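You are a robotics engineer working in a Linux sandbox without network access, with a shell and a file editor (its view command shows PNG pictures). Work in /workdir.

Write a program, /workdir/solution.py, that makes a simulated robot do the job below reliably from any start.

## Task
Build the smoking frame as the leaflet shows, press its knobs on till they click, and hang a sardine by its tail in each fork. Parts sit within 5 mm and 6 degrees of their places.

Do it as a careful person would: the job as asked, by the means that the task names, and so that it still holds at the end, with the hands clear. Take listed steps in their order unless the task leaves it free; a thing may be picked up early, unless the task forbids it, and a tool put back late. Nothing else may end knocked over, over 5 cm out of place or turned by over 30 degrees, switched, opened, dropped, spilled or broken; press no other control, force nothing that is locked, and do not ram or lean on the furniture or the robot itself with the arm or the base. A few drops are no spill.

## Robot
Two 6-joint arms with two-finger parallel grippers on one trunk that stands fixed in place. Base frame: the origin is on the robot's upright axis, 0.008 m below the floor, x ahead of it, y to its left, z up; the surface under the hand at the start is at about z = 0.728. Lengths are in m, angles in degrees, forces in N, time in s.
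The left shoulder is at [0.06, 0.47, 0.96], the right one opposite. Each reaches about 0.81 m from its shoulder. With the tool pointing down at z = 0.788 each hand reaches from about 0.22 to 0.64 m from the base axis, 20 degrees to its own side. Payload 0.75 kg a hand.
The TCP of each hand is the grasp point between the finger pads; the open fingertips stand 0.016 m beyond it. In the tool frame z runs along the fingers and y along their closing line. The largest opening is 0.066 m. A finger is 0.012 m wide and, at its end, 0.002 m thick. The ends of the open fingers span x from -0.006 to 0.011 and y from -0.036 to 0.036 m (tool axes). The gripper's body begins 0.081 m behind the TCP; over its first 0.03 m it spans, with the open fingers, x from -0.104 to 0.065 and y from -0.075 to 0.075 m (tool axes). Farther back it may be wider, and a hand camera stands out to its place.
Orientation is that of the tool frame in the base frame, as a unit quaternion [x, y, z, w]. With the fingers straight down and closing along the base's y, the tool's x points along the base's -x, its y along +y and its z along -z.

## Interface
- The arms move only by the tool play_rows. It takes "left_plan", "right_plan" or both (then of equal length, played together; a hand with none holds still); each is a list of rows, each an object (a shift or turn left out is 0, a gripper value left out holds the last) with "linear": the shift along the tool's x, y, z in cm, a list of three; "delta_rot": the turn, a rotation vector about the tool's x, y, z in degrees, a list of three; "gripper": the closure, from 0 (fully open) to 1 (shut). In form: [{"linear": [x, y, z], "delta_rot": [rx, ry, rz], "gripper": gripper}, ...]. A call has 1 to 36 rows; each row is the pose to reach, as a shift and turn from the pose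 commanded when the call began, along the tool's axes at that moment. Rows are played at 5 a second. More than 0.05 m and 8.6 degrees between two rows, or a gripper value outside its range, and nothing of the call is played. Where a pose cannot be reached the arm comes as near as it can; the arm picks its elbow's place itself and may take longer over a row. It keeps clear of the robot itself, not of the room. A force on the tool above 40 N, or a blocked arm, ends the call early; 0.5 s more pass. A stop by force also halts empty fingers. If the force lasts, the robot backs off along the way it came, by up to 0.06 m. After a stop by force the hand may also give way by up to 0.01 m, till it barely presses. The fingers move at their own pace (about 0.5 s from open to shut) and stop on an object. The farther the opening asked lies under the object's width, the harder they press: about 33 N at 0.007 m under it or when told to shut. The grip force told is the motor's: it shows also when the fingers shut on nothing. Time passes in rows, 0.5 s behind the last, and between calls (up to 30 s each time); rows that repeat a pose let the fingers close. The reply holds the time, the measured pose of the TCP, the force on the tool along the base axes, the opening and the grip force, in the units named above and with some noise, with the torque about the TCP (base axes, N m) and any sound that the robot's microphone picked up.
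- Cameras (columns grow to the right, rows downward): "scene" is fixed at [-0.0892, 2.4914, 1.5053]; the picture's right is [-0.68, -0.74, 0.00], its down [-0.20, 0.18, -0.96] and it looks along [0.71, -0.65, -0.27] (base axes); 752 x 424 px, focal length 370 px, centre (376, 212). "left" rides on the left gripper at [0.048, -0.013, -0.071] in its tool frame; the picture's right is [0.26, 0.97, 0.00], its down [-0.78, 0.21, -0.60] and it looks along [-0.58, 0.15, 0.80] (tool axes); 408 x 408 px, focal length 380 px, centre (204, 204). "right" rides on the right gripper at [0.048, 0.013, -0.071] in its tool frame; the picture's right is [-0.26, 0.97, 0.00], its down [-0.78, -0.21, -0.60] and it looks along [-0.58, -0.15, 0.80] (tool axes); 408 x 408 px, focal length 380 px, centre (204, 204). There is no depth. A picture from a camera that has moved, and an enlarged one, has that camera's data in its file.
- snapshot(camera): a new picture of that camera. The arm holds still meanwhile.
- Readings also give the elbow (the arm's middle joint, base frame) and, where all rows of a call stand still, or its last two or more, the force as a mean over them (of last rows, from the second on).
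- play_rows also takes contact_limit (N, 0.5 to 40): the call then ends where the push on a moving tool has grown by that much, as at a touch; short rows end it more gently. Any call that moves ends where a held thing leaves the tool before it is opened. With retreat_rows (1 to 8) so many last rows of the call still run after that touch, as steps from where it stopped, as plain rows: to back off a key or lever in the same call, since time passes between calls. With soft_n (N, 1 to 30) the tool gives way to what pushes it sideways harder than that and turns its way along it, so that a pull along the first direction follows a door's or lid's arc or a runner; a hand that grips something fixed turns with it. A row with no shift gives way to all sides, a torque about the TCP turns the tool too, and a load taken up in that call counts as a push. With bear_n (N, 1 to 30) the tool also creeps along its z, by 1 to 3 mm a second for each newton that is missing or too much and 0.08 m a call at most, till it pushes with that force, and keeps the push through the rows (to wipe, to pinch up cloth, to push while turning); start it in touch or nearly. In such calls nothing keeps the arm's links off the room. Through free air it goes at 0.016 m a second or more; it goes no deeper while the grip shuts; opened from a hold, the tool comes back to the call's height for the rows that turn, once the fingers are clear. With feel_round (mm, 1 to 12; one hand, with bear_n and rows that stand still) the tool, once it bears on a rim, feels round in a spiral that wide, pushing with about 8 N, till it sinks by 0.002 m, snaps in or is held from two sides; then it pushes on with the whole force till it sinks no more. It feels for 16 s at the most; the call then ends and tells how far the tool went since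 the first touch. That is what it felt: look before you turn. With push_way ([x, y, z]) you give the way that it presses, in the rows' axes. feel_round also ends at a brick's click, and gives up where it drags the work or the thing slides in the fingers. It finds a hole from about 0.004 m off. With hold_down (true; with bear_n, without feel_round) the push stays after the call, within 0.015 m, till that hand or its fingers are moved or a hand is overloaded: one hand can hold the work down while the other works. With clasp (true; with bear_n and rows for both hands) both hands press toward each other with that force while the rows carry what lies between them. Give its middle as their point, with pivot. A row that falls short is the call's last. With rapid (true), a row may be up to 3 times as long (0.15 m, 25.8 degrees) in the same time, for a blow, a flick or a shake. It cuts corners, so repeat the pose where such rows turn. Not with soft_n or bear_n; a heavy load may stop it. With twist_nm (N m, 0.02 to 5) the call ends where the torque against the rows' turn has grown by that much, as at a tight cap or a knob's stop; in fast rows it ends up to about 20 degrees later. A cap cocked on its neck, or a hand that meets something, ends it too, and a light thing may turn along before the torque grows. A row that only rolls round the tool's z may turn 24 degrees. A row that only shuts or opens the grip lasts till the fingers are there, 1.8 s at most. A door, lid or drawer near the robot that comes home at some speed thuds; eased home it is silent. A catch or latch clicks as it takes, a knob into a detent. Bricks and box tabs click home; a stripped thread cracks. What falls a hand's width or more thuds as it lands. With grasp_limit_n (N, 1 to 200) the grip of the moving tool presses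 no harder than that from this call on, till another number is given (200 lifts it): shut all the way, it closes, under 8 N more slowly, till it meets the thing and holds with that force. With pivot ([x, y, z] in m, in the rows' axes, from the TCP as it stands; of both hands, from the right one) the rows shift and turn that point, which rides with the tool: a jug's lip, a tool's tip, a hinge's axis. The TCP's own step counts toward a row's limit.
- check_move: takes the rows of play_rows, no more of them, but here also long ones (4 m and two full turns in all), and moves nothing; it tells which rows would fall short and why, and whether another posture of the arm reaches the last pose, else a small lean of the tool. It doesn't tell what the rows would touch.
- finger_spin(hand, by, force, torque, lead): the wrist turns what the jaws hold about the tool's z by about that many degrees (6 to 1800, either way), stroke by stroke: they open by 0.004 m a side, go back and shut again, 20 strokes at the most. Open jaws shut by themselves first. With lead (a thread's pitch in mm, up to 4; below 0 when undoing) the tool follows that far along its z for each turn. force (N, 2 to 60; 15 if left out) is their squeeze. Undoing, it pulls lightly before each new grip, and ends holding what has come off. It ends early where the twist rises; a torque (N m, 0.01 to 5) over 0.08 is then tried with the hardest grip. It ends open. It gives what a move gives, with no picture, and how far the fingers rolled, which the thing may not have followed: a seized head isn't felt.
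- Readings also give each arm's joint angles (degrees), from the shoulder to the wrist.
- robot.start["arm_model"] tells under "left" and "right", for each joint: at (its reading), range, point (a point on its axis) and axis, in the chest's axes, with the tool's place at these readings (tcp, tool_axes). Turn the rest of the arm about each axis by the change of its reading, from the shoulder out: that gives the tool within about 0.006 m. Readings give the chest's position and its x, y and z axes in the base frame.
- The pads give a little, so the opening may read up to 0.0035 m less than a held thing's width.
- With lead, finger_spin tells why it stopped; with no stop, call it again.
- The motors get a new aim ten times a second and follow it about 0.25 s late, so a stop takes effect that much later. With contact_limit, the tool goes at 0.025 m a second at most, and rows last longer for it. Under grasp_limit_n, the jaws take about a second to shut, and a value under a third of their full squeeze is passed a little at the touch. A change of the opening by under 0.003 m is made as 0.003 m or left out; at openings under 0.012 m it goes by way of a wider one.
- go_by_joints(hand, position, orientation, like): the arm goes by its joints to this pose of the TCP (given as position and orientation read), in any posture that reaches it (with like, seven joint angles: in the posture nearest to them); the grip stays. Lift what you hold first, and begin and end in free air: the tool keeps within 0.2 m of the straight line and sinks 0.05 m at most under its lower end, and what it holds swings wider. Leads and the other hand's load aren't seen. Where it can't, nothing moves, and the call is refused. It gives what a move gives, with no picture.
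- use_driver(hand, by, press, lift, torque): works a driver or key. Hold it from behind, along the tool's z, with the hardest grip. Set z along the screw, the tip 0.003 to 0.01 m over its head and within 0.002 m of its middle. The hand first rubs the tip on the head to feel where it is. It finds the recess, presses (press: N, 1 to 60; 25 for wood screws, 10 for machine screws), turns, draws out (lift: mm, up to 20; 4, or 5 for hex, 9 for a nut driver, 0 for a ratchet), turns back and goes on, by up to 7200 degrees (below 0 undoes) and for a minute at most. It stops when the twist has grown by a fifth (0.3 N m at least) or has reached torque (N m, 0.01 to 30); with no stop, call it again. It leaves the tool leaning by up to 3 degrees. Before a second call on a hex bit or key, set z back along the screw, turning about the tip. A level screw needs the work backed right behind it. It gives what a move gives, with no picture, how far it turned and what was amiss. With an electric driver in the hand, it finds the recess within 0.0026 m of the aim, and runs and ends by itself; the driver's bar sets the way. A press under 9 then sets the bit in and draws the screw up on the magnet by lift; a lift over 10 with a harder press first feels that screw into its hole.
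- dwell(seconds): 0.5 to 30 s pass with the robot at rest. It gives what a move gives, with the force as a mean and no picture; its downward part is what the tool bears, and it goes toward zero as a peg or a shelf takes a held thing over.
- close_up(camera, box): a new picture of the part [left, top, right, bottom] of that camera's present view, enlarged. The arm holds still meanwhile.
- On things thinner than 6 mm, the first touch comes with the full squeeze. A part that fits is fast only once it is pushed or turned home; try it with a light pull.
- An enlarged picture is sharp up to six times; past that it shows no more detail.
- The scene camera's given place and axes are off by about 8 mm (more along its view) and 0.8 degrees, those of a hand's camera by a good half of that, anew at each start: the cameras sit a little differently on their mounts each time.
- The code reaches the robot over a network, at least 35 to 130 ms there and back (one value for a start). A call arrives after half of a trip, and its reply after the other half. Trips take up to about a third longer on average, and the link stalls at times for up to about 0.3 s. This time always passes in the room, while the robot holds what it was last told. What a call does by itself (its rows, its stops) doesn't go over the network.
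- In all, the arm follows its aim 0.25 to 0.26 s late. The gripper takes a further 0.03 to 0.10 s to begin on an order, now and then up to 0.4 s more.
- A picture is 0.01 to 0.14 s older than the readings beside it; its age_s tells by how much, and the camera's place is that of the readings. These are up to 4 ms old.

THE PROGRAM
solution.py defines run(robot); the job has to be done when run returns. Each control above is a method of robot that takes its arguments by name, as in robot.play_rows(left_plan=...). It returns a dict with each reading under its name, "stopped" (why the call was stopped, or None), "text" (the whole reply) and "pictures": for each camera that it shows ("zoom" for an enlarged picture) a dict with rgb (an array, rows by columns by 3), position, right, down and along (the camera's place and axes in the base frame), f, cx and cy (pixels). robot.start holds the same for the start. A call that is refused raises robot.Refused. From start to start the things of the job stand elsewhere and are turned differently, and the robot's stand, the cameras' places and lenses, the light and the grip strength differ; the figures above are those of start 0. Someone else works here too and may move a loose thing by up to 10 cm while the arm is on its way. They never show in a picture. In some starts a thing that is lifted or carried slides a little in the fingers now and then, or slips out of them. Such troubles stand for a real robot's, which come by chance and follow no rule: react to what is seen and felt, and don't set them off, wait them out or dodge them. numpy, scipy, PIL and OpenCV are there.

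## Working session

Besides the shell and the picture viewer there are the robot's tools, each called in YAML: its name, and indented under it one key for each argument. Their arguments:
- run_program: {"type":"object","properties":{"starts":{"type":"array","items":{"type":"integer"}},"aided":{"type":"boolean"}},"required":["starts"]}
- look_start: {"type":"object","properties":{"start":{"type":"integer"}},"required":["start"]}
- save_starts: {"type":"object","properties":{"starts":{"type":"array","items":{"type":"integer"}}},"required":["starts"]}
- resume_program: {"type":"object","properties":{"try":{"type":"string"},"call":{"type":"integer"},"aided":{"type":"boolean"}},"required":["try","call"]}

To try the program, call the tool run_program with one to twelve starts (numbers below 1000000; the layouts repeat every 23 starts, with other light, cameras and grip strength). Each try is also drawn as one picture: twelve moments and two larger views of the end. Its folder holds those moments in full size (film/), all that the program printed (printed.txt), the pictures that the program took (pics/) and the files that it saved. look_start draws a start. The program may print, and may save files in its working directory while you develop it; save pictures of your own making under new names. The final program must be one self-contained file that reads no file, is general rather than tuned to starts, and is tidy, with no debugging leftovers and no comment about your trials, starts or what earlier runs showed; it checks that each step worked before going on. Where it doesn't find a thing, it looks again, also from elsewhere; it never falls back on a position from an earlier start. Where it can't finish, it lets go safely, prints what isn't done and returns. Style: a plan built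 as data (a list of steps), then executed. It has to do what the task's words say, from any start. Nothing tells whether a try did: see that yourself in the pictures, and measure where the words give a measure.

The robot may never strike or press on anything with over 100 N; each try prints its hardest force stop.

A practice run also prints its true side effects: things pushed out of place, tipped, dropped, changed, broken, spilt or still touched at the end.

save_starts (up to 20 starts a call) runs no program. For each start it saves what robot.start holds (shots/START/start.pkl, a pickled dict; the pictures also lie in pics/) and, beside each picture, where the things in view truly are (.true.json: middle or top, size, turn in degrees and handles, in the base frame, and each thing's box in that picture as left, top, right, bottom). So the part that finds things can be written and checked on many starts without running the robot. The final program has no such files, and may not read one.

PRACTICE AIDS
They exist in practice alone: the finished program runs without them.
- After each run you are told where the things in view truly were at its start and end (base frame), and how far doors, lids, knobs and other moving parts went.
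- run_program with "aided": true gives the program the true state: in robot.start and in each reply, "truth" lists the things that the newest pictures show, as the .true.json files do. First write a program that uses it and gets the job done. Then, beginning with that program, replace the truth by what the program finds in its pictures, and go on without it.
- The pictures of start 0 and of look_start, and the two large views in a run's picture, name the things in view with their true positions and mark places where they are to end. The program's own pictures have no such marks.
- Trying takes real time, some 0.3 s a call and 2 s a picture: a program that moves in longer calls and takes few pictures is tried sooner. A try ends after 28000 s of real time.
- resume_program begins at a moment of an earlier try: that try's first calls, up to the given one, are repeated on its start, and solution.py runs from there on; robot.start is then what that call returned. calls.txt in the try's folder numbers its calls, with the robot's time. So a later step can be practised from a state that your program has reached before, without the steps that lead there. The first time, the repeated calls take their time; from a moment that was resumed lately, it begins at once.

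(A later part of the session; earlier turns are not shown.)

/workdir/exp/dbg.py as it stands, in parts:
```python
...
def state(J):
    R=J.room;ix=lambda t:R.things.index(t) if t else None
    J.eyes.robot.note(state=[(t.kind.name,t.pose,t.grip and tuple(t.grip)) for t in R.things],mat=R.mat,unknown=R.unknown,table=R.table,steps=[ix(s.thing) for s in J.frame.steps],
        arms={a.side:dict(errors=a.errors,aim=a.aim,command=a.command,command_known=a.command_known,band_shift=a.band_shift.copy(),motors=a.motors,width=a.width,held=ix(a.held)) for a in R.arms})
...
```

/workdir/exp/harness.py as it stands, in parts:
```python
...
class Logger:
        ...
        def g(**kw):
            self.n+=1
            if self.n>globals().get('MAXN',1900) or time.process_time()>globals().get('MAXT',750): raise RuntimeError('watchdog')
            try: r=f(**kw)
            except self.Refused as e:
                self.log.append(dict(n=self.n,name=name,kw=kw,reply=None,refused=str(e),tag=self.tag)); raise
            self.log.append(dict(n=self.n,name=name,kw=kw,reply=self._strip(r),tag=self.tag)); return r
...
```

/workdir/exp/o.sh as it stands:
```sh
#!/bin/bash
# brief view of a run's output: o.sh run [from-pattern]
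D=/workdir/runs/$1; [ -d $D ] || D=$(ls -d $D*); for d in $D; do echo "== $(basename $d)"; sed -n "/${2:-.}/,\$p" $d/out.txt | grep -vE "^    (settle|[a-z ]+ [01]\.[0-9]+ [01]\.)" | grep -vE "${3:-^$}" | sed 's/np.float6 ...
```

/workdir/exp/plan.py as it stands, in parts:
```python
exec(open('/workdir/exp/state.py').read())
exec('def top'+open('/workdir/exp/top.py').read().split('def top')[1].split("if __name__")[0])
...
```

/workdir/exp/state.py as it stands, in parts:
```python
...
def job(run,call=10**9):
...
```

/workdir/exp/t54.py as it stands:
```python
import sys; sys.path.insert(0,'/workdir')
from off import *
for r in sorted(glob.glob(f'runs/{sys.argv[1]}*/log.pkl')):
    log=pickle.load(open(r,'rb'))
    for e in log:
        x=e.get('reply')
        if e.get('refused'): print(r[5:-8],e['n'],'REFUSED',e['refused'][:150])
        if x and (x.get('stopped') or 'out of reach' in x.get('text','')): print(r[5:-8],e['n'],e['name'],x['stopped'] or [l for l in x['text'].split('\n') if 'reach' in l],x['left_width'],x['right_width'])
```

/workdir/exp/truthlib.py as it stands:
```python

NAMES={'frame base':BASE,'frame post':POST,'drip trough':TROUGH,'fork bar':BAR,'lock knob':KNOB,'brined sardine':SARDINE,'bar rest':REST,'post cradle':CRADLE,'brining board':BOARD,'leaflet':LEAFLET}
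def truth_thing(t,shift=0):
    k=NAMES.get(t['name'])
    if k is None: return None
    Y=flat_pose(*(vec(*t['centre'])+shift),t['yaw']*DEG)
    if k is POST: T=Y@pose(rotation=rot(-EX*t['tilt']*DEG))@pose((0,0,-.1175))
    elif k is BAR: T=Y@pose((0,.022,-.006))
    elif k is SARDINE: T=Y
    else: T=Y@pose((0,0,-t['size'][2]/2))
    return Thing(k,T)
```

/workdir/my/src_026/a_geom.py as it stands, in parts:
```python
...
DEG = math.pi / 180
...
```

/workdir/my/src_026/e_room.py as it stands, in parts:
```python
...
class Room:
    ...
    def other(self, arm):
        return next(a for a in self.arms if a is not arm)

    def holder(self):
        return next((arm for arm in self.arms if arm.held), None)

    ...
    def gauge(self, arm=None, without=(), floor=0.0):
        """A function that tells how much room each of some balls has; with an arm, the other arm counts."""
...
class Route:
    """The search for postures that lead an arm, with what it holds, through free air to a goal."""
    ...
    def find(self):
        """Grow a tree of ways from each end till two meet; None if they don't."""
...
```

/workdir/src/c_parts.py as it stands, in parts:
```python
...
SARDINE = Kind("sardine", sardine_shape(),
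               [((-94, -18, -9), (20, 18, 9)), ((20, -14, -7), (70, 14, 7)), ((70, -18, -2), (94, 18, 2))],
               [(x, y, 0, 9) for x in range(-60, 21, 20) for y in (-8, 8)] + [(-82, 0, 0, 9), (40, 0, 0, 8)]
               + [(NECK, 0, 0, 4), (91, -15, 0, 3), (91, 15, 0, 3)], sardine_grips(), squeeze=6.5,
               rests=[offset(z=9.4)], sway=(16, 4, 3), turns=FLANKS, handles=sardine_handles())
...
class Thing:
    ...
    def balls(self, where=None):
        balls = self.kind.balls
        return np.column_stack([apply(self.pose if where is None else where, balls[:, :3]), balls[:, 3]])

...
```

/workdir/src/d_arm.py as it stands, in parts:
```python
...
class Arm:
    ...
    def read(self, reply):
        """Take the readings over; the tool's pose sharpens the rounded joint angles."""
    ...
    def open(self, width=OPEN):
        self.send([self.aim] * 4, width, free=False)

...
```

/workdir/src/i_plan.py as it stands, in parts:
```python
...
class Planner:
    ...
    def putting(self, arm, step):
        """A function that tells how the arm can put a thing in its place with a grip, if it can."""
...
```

View /workdir/my/a.png

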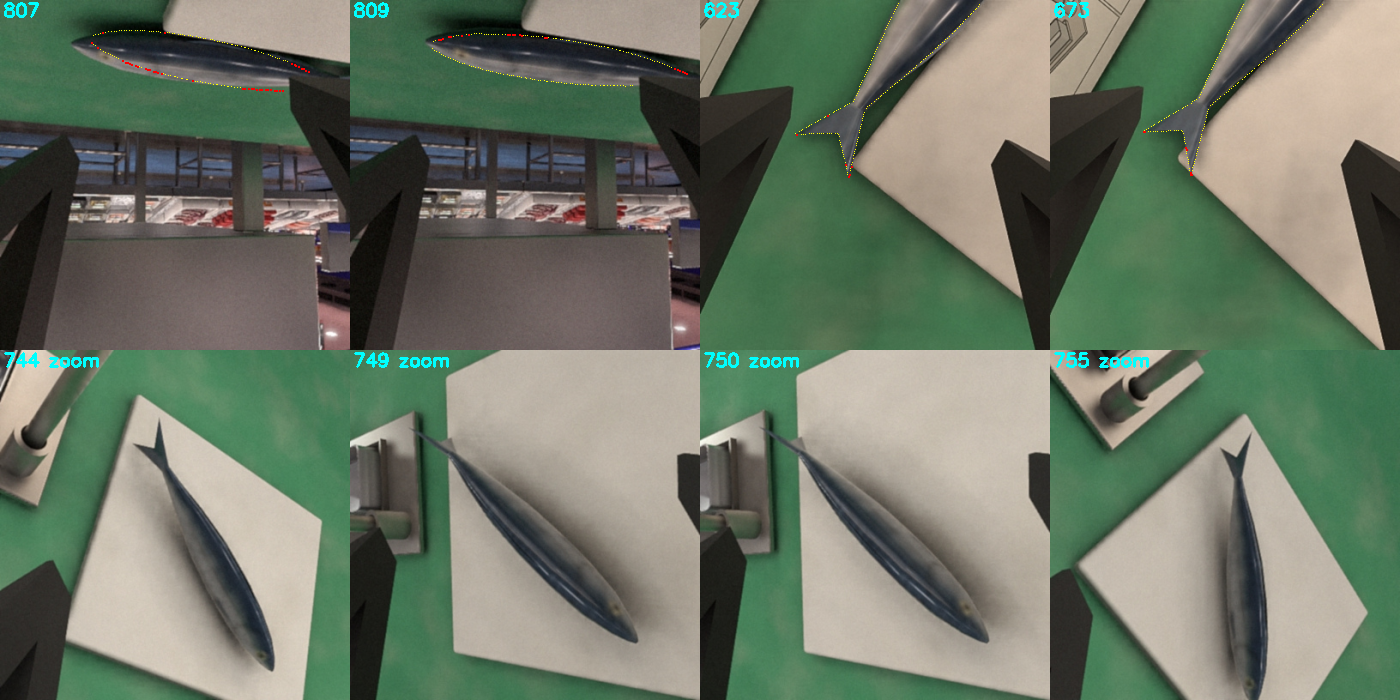

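```bash
cd /workdir && exp/o.sh 029_start11 "." " lag| anchor" | sed -n 12,40p; python3 exp/t54.py 029 | cut -c1-330 | head -12; exp/o.sh 029_start2 "." " lag| anchor" | grep -B4 -A1 "no free way" | head -50
```

```text
 fit 136 post [-0.2 -0. 0.1 0. 0. 0. ] 0.71
the post at -190: out of reach
the post at -190 try 4 call 137
 fit 141 post [ 0.2 0.1 0.2 0. 0. -0. ] 0.7
the post at -190: out of reach
the post at -190 try 5 call 142
 fit 146 post [ 0.1 -0.2 0.1 0. 0. 0. ] 0.67
the post at -190: out of reach
the post at -190 try 6 call 147
 fit 151 post [-0.1 -0.1 -0. 0. 0. -0. ] 0.7
the post at -190: out of reach
the post at -190 try 7 call 152
 fit 156 post [0.1 0.1 0.1 0. 0. 0. ] 0.69
 shut 11.0
 put -190.0 left ((0.8), ([ 6., 47., 107., -75., -83., 25.])) call 163
 fit 174 post [ 3.8 0. 0.1 0. -0.7 -0. ] 0.78
 hover off 7.2 0.9
 fit 187 post [ 0.1 -0.1 -0.1 -0. -0.3 0.3] 0.78
 end off 0.3 [0.4236 0.3485]
 fit 197 post [-0.1 -0.1 1.2 -0.1 -0. 0. ] 0.78
 sits [-0.1 -0.1 1.2 -0.1 -0. 0. ]
the post at +190 try 1 call 197
 fit 203 post [-0.8 -1.4 0.2 -0. 0. -0. ] 0.8
 shut 11.0
 put 190.0 right ((0.2), ([ 27., 44., 120., -25., -75., 7.])) call 207
 fit 217 post [ 2.3 -0.1 -0.4 -0. -0.6 0.2] 0.77
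 hover off 6.1 0.6
 fit 231 post [-0.8 -0.8 -0.4 -0. 0.1 -0.3] 0.76
 end off 0.2 [0.3852 0.2193]
029_start10 319 play_rows stopped in row 11 (right hand): the held thing left the tool; the commanded pose is now the measured one 0.0659 0.0
029_start10 433 play_rows stopped in row 7 (right hand): the held thing left the tool; the commanded pose is now the measured one 0.0659 0.0
029_start11 127 play_rows ["left hand out of reach, approached as far as the arm can: row 7 (row 7: the arm would meet the robot's body; short by 0.006 m and 0.0 degrees)"] 0.0217 0.0661
029_start11 132 play_rows ["left hand out of reach, approached as far as the arm can: row 6 (row 6: the arm would meet the robot's body; short by 0.005 m and 0.0 degrees)"] 0.0224 0.0661
029_start11 137 play_rows ["left hand out of reach, approached as far as the arm can: row 7 (row 7: the arm would meet the robot's body; short by 0.006 m and 0.0 degrees)"] 0.0217 0.0661
029_start11 142 play_rows ["left hand out of reach, approached as far as the arm can: row 6 (row 6: the arm would meet the robot's body; short by 0.005 m and 0.0 degrees)"] 0.0224 0.0661
029_start11 147 play_rows ["left hand out of reach, approached as far as the arm can: row 6 (row 6: the arm would meet the robot's body; short by 0.005 m and 0.0 degrees)"] 0.022 0.0661
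029_start11 152 play_rows ["left hand out of reach, approached as far as the arm can: row 7 (row 7: the arm would meet the robot's body; short by 0.005 m and 0.0 degrees)"] 0.0217 0.0661
029_start15 633 play_rows stopped in row 6 (left hand): the held thing left the tool; the commanded pose is now the measured one 0.0 0.0661
029_start15 657 play_rows stopped in row 6 (left hand): the held thing left the tool; the commanded pose is now the measured one 0.0 0.0661
029_start15 720 play_rows stopped in row 4 (right hand): the held thing left the tool; the commanded pose is now the measured one 0.0657 0.0
the sardine at -87 try 2 call 506
 fit 510 sardine [ 2.4 -1.8 0.5 -0. -0. 1.4] 0.77
 shut 33.9
 put 87 left ((0.7), ([ 48., 45., 109., 58., -75., -22.])) call 514
the sardine at +87: no free way for the left arm
the sardine at +87 try 3 call 514
 put 87 left ((1.1), ([ 48., 45., 109., 58., -75., -22.])) call 514
the sardine at +87: no free way for the left arm
the sardine at +87 try 4 call 514
--
the sardine at +87 try 5 call 520
 fit 523 sardine [-0.1 -3.5 -0.9 -0. 0. -0.2] 0.74
 shut 34.2
 put 87 left ((1.5), ([ 48., 46., 109., -122., 75., -22.])) call 530
the sardine at +87: no free way for the left arm
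the sardine at +87 try 6 call 530
 put 87 left ((2.6), ([ 48., 46., 109., -122., 75., -22.])) call 530
the sardine at +87: no free way for the left arm
the sardine at +87 try 7 call 530
--
the sardine at +145 try 1 call 582
 fit 588 sardine [ 2.9 -0.8 0. -0. -0. 1.7] 0.77
 shut 33.9
 put -29 left ((1.2), ([ 56., 55., 81., 70., -71., -40.])) call 593
the sardine at -29: no free way for the left arm
the sardine at -29 try 2 call 593
 put -29 left ((1.2), ([ 56., 55., 81., 70., -71., -40.])) call 593
the sardine at -29: no free way for the left arm
the sardine at -29 try 3 call 593
```

```bash
cd /workdir && sed -n '/^class Lookout/,/def calibrate/p' src/f_survey.py
```

```text
class Lookout:
    PARKED = vec(-15, -35, 95, 0, 95, 0) * DEG
    JITTER = np.repeat((0.2 * MM, 0.04 * DEG), 3)
    VIEWS = 10

    def __init__(self, robot):
        self.robot = robot
        self.arms = [Arm(robot, "left"), Arm(robot, "right")]
        self.room = Room(self.arms)
        self.rng = np.random.default_rng(1)
        self.album = [arm.lens for arm in self.arms]

    def travel(self, arm, goal, insist=True):
        """Take the arm to a posture through free air; if need be, an idle other arm makes way."""
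        way, other = Route(self.room, arm, goal).find(), self.room.other(arm)
        if way is None and insist and not other.bound_for:
            self.park(other, False)
            way = Route(self.room, arm, goal).find()
        if way is None:
            raise Trouble(f"no free way for the {arm.side} arm")
        arm.go(way, None if arm.held else arm.OPEN)

    def park(self, arm, insist=True):
        if np.abs(arm.q - self.PARKED).max() > 10 * DEG:
            self.travel(arm, self.PARKED, insist)

    def viewpoints(self, arm, target, distances, steepest=90, flattest=40, count=150):
        """Free postures from which the camera sees the target above the fingers."""
        gauge, found = self.room.gauge(arm, floor=Room.CLUTTER), []
        for _ in range(count * 25):
            rise = math.asin(self.rng.uniform(math.sin(flattest * DEG), math.sin(steepest * DEG)))
            back = rot(EZ * self.rng.uniform(0, 2 * math.pi)) @ vec(math.cos(rise), 0, math.sin(rise))
            R = axes_zy(-back, self.rng.normal(size=3)) @ rot(-EX * 9 * DEG)
            tool = pose(target + back * self.rng.uniform(*distances), R) @ inv(arm.mount())
            for q in arm.kin.solutions(tool, 10 * DEG):
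                if abs(q[4]) > 22 * DEG and abs(q[3]) < 110 * DEG and arm.steady(q) and gauge(self.room.balls(arm, q, arm.OPEN)).min() > 0.05:
                    found.append(q)
            if len(found) >= count:
                break
        return found

    def fit_fingers(self, arm):
        """Find how the camera sits on its mount from where the fingers show."""
        pictures = [p for p in self.album if p.arm is arm]

        def sightings(shift):
            return [Sighting(p, FINGERS[side], lambda x, p=p, side=side: arm.finger_place(side, p.width, x + shift))
                    for p in pictures for side in FINGERS]

        for p in pictures:
            p.screens = []
        rim = np.array([(x, side * y, z) for side in (1, -1) for x, y, z in FINGER_INSIDE + FINGER_OUTSIDE]) * MM
        rim[:, 1] += np.repeat((0.5, -0.5), len(rim) // 2) * pictures[0].width
        sign = np.tile([1] * len(FINGER_INSIDE) + [-1] * len(FINGER_OUTSIDE), 2)
        light = np.log(np.max([p.smooth.max(2) for p in pictures], 0) + 10).clip(0, 4.7)
        shifts = np.array(list(itertools.product(np.arange(-14, 14.1, 1.0), repeat=3))) * MM
        pixels = pictures[0].pixels(apply(inv(arm.stated_mount), rim - shifts[:, None]))
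        shift = np.r_[shifts[np.argmin(pictures[0].sample(pixels, light) @ sign)], 0, 0, 0]
        x, _ = refine(sightings(shift), np.zeros(6), arm.DOUBT[:6] * (1, 1, 1, 0.2, 0.2, 0.2), (6, 4, 2.5, 1.5, 1))
        arm.errors[:6] = x + shift
        for p in pictures:
            arm.register(p)

    def fit_base(self, picture, guess, reach):
        """The base as this picture alone shows it, looked for within reach pixels of the guess."""
        start, fits = inv(picture.camera) @ guess, []
        for roll in np.arange(-(reach // 15), reach // 15 + 1) * 2.5 * DEG:
            T = pose(rotation=rot(unit(start[:3, 3]) * roll)) @ start
            shift, _ = slide([Sighting(picture, BASE.shape, lambda x: T)], None, reach)
            T = pose(rotation=picture.swing(T[:3, 3], shift)) @ T
            fit = Sighting(picture, BASE.shape, lambda x, T=T: T @ twist(x))
            fit.x, _ = refine([fit], np.zeros(6), np.repeat((0.01, 0.04), 3) * min(1, reach / 20),
                              (4, 2.5, 1.5, 1.0, 0.7)[2 * (reach < 6):])
            fit.agreed = fit.support(fit.x, 0.7)
            fit.score = fit.agreed.sum() / (len(fit.agreed) + 40)
            fit.found = picture.camera @ fit.place(fit.x)
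            fits.append(fit)
        return max(fits, key=lambda fit: fit.score)

    def spot_base(self, picture):
        """The best fit of the base among the plate-sized patches on the mat in one picture."""
        chart = Chart((0.15, -1.0), (1.0, 1.0), 0.005)
        plain = chart.plain([picture], self.room.table + PLATE_TOP * MM)
        fits = [self.fit_base(picture, flat_pose(x, y, self.room.table, yaw + flip), 15)
                for x, y, yaw in chart.patches(plain, vec(0.21, 0.055), 3) for flip in (0, math.pi)]
        return max(fits, key=lambda fit: fit.score)

    @staticmethod
    def discord(fit):
        """A function that tells, in six sigmas, how far errors and a base's place are from a fit."""
        p, use = fit.picture, np.flatnonzero(fit.agreed > 0.4)[::2]
        T = fit.place(fit.x)
        lands = p.pixels(apply(T, fit.points[use]))

        def misses(S):
            return ((p.pixels(apply(S, fit.points[use])) - lands) * fit.normal[use]).sum(1)
        ways, rates, _ = np.linalg.svd(slopes(lambda x: misses(twist(x) @ T), np.zeros(6), Lookout.JITTER), full_matrices=False)
        weights = (ways / np.hypot(rates, 1.0)).T
        return lambda x: weights @ misses(inv(p.arm.camera(p.motors, x[:-4])) @ flat_pose(*x[-4:]))

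    def unknowns(self, arm):
        """Where the arm's errors and the base's place stand among all unknowns."""
        n = len(Arm.DOUBT)
        return np.r_[np.arange(n) + n * self.arms.index(arm), np.arange(4) + 2 * n]

    def adjust(self, fits, base):
        """Solve for both arms' errors and the base's place; returns it and the remaining doubt."""
        doubt = np.r_[Arm.DOUBT, Arm.DOUBT, 0.05, 0.05, 0.015, 0.2]
        guess = np.r_[np.zeros(len(doubt) - 4), base[:2, 3], self.room.table, yaw_of(base)]
        x = np.r_[self.arms[0].errors, self.arms[1].errors, base[:3, 3], yaw_of(base)]
        tips = np.array([(4, 33, 15), (4, -33, 15)]) * MM
        terms = [(fit.picture.arm, self.discord(fit)) for fit in fits]
        terms += [(arm, lambda x, arm=arm: (apply(arm.mount(x) @ inv(arm.seen_mount), tips) - tips).ravel() / (0.3 * MM))
                  for arm in self.arms]
        for _ in range(6):
            rates = [slopes(term, x[self.unknowns(arm)], doubt[self.unknowns(arm)]) for arm, term in terms]
            misses = [term(x[self.unknowns(arm)]) for arm, term in terms]
            step = None
            for _ in range(6):
                H, g = np.eye(len(x)), (guess - x) / doubt
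                for (arm, _), J, miss in zip(terms, rates, misses):
                    index = self.unknowns(arm)
                    trust = 1 if step is None else 1 / (1 + np.mean((miss + J @ step[index]) ** 2) / 4)
                    H[np.ix_(index, index)] += trust * J.T @ J
                    g[index] -= trust * J.T @ miss
                step = np.linalg.solve(H, g)
            x = x + step * doubt
            if np.abs(step).max() < 0.3:
                break
        self.misses = [np.sqrt(np.mean(term(x[self.unknowns(arm)]) ** 2)) for arm, term in terms]  # DEBUG
        for arm in self.arms:
            arm.learn(x[self.unknowns(arm)][:-4])
        for picture in self.album:
            picture.arm.register(picture)
        return flat_pose(*x[-4:]), np.linalg.inv(H) * np.outer(doubt, doubt)

    def telling_view(self, arm, candidates, base, covariance):
        """The candidate posture whose picture of the base is least foreseeable, and by how many pixels."""
        index = self.unknowns(arm)
        spread = np.linalg.cholesky(covariance[np.ix_(index, index)])
        x, zero = np.r_[arm.errors, base[:3, 3], yaw_of(base)], np.zeros(len(index))
        lens, rated = arm.lens, []
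        for k in self.rng.permutation(len(candidates))[:40]:
            q = candidates[k]

            def pixels(y):
                e = x + spread @ y
                return lens.pixels(apply(inv(arm.camera(q - x[6:12], e[:-4])) @ flat_pose(*e[-4:]), BASE.balls[:, :3])).ravel()
            J = slopes(pixels, zero, zero + 1)
            blur = math.sqrt(np.mean(np.sum(J ** 2, 1)))
            gain = np.linalg.slogdet(np.eye(len(J)) + J @ J.T / 0.4 ** 2)[1]
            rated.append((gain - 0.4 * np.abs(q - arm.q).max(), k, blur))
        _, k, blur = max(rated)
        return candidates.pop(k), blur

    def find_base(self):
        """Look over the table from above till a picture shows the base well."""
        fits = []
        for y in (0.12, 0.4, -0.1, 0.25):
            for arm in self.arms:
                side = np.sign(arm.kin.shoulder[1])
                eye = vec(0.27, side * max(y, 0.2), self.room.table + 0.48)
                view = vec(0.56, side * y, self.room.table) - eye
                tool = pose(eye, axes_zy(view, EX) @ rot(-EX * 7 * DEG)) @ inv(arm.mount())
                self.travel(arm, arm.kin.nearest(tool, self.PARKED))
                self.album.append(arm.snapshot())
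                self.fit_fingers(arm)
                fits.append(self.spot_base(self.album[-1]))
            best = max(fits, key=lambda fit: fit.score)
            if best.score > 0.55:
                break
        if best.score < 0.4:
            raise Trouble("the frame's base is not to be seen")
        return best

    def calibrate(self):
```

```bash
cd /workdir && cat > exp/t56.py <<'E'
exec(open('/workdir/exp/state.py').read())
for call,x in ((514,87),(593,-29)):
    J=job('029_start2',call);P=J.planner;R=J.room
    arm=R.holder();st=[s for s in J.frame.steps if s.kind is SARDINE and s.x==x][0]
    o=P.putting(arm,st)(arm.held.grip);print(o.cost,(np.array(o.postures)/DEG).round()[[0,1,2]],(arm.q/DEG).round(),(R.other(arm).q/DEG).round())
    r=Route(R,arm,o.postures[0])
    for q,c in r.ends:
        b=R.balls(arm,q,arm.width,r.load);g=r.gauge(b);print(round(c,4),np.argsort(g)[:5],np.sort(g)[:5].round(3),b[g.argmin()].round(3),len(R.GRIPPER))
    t=time.time();print(r.find(),time.time()-t)
E
python3 exp/t56.py
```

```text
0.7032078469419235 [[ 43.  47. 101.  54. -69. -25.]
 [ 44.  46. 103.  55. -70. -25.]
 [ 48.  44. 108.  58. -74. -23.]] [ -2.  22. 104.  -0.  54.  75.] [-15. -35.  95.  -0.  95.   0.]
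0.0643 [78 69 71 73 68] [0.066 0.066 0.066 0.066 0.066] [0.455 0.419 0.831 0.009] 55
0.004 [80 79 48 46 81] [0.006 0.013 0.016 0.016 0.023] [0.577 0.212 0.949 0.004] 55
None 0.615161657333374
1.1883727337166752 [[ 51.  58.  73.  68. -66. -44.]
 [ 52.  58.  75.  68. -67. -43.]
 [ 56.  55.  81.  70. -71. -41.]] [ 1. 34. 84. -0. 63. 86.] [-15. -35.  95.  -0.  95.   0.]
0.0586 [36 41 68 78 70] [0.061 0.064 0.064 0.064 0.064] [0.599 0.473 0.939 0.02 ] 55
0.004 [80 79 48 46 81] [0.006 0.013 0.016 0.016 0.023] [0.592 0.097 0.95  0.004] 55
None 0.6495575904846191
```

```bash
cd /workdir && grep -l "take_stock\|examine" exp/*.py; cat off.py; cat exp/refit.py | head -30; cat exp/dbg.py; sed -n '/^def sardine_shape/,/^def /p' src/c_parts.py; grep -n "^FLANKS" -A1 src/c_parts.py; sed -n 12,13p src/c_parts.py
```

```text
exp/begin.py
exp/stock.py
exp/t39.py
"""offline: loads the sources and a run"""
import glob,time
from dev import *
for f in sorted(glob.glob('/workdir/src/[a-y]_*.py')): exec(compile(open(f).read(),f,'exec'))
class Fake:
    def __init__(s,log,pics):
        s.start=dict(log[0]['reply']); s.start['pictures']={p['cam']:dict(p,rgb=rgb(p)) for p in pics if p['n']==0}
    def note(s,**kw): pass
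def notes(log,key): return [e['kw'] for e in log if e['name']=='note' and key in e['kw']]
def truths(log,upto=None):
    out=[]
    for e in log:
        if upto is not None and e['n']>upto: break
        r=e['reply']
        if r and r.get('truth'):
            t=r['truth']; t=t if isinstance(t,list) else [x for v in t.values() for x in v]
            for x in t:
                out=[o for o in out if not(o['name']==x['name'] and np.linalg.norm(np.subtract(o['centre'],x['centre']))<0.015)]+[x]
    return out
def setup(run,cls=None,cal=True):
    log,pics=load(run); L=(cls or Lookout)(Fake(log,pics))
    n=notes(log,'errors')
    if n and cal:
        for a in L.arms:
            e=n[-1]['errors'][a.side]; a.learn(e if len(e)==24 else np.r_[e[:16],e[20:]] if len(e)==28 else np.r_[e,e[14],np.zeros(8)]); a.seen_mount=a.mount()
        L.room.table=n[-1]['base'][2,3]
    out=[]
    for p in pics:
        if p['cam']=='scene': continue
        a=L.arms[p['cam']=='right']; a.read(p['read']); P=a.develop(dict(p,rgb=rgb(p))); P.n=p['n']; P.zoom=p['zoom']; P.truth=p['truth']; out.append(P)
    return L,log,out
import os; os.environ['OMP_NUM_THREADS']='1';os.environ['OPENBLAS_NUM_THREADS']='1'
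import sys; sys.path.insert(0,'/workdir')
from off import *
exec(open('exp/truthlib.py').read())
KN={k.name:k for k in NAMES.values()}
def crop(s,x,size=330,plain=False):
    s.measure(x,4);sup=s.support(x,1.5);k=size/s.picture.size[0]
    im=cv2.resize(np.ascontiguousarray(s.picture.rgb[...,::-1]),(size,size),interpolation=cv2.INTER_AREA)
    for a,g in zip(s.at,sup):
        u,v=np.round(a*k).astype(int)
        if not plain: im[v:v+1,u:u+1]=(0,255,255) if g>0.4 else (0,0,255)
    return im
def shape_of(r):
    s=Shape()
    for n,T in r.get('members',[(r['fit'],r['guess'])]): s.add(KN[n].shape,inv(r['guess'])@T)
    return s
def records(run):
    L,log,P=setup(run,Eyes);PN={p.n:p for p in P}
    for e in log:
        r=e['kw']
        if e['name']=='note' and 'fit' in r:
            def make(r=r):
                ps=[copy.copy(PN[n]) for n in r['pics']]
                for p,c in zip(ps,r['cams']): p.wobble=r.get('wobble',0.11*DEG if gap(p.camera,c)[0]<1e-4 else 0.01*DEG);p.camera=c
                T,w=r['tools'][L.room.other(ps[0].arm).side]
                return ps,[(HAND,T)]+[(FINGERS[s],T@pose((0,s*w/2,0))) for s in FINGERS]+[(KN[n].shape,X) for n,X in r['things'] if KN[n].shape.solids]
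            yield e['n'],r,make
if __name__=='__main__':
  for run in sys.argv[1:]:
    for n,r,make in records(run):

_measure=Eyes.measure
def measure(self,pictures,thing,frame,sigma,*a,**k):
    before=thing.pose;n=self.robot.n
    rec=dict(fit=thing.kind.name,guess=before,frame=frame,sigma=sigma,pics=[p.n for p in pictures],wobble=pictures[0].wobble,cams=[p.camera for p in pictures],tools={a.side:(a.tool,a.width) for a in self.arms},things=[(t.kind.name,t.pose) for t in self.room.things if t not in thing.members],members=[(t.kind.name,t.pose) for t in thing.members])
    try: f=_measure(self,pictures,thing,frame,sigma,*a,**k)
    except Lost: self.robot.note(pose=None,**rec);print('    LOST',thing.kind.name,n);raise
    self.robot.note(pose=f.pose,score=f.score,places=[s.place(f.x) for s in f.sightings],**rec)
    print('    fit',n,thing.kind.name if thing.members[0] is thing else 'anchor',(f.x[:6]/np.repeat((MM,DEG),3)).round(1),round(f.score,2));return f
Eyes.measure=measure
_develop=Arm.develop
def develop(self,data):
    p=_develop(self,data);p.n=getattr(self.robot,'n',0);return p
Arm.develop=develop
_settle=Arm.settle
def settle(self,*a,**k):
    n=self.robot.n;r=_settle(self,*a,**k);print('    settle',self.robot.n-n,round(r,2));return r
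Arm.settle=settle
_shut=Arm.shut
def shut(self,*a,**k):
    _shut(self,*a,**k);print('    shut',round(self.width/MM,1))
Arm.shut=shut
_calibrate=Lookout.calibrate
def calibrate(self):
    base=_calibrate(self);self.robot.note(errors={a.side:a.errors for a in self.arms},base=base);return base
Lookout.calibrate=calibrate
_sweep=Lookout.sweep
def sweep(self,*a):
    ps=_sweep(self,*a);self.robot.note(sweep=[p.n for p in ps]);print('  sweep',len(ps),self.robot.n);return ps
Lookout.sweep=sweep
_attempt=Job.attempt
def state(J):
    R=J.room;ix=lambda t:R.things.index(t) if t else None
    J.eyes.robot.note(state=[(t.kind.name,t.pose,t.grip and tuple(t.grip)) for t in R.things],mat=R.mat,unknown=R.unknown,table=R.table,steps=[ix(s.thing) for s in J.frame.steps],
        arms={a.side:dict(errors=a.errors,aim=a.aim,command=a.command,command_known=a.command_known,band_shift=a.band_shift.copy(),motors=a.motors,width=a.width,held=ix(a.held)) for a in R.arms})
def attempt(self,step):
    state(self);_attempt(self,step)
Job.attempt=attempt
_clear=Job.clear_hands
def clear_hands(self):
    _clear(self);state(self);print('END',self.eyes.robot.n,'cpu',round(time.process_time()))
Job.clear_hands=clear_hands
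def sardine_shape():
    """Origin in its middle; x runs to the tail and z through its flanks."""
    s = Shape()
    for (a, radius_a), (b, radius_b) in zip(GIRTH, GIRTH[1:]):
        s.cone((a, 0, 0), (b, 0, 0), radius_a, radius_b, flat=0.53)
    s.path([(NECK, 3.4, 0), (93.5, 17.3, 0), (80, 0, 0), (93.5, -17.3, 0), (NECK, -3.4, 0)])
    for side in (1, -1):
        s.solid([(x, side * y, z) for x, y in ((NECK, -3.4), (NECK, 3.4), (93.5, 17.3), (80, 0)) for z in (-0.1, 0.1)])
    return s


def slab_shape(half_x, half_y, height):
15:FLANKS = [np.eye(4), spin(EX, 180)]
16-CORNERS = ((1, 1), (-1, 1), (-1, -1), (1, -1))
GIRTH = [(-93.5, 2), (-88, 6.7), (-78, 11.3), (-62, 15.1), (-44, 17.3), (-26, 17.7), (-8, 17.1),
         (12, 14.8), (32, 10.9), (48, 7.2), (NECK, 3.4)]
```

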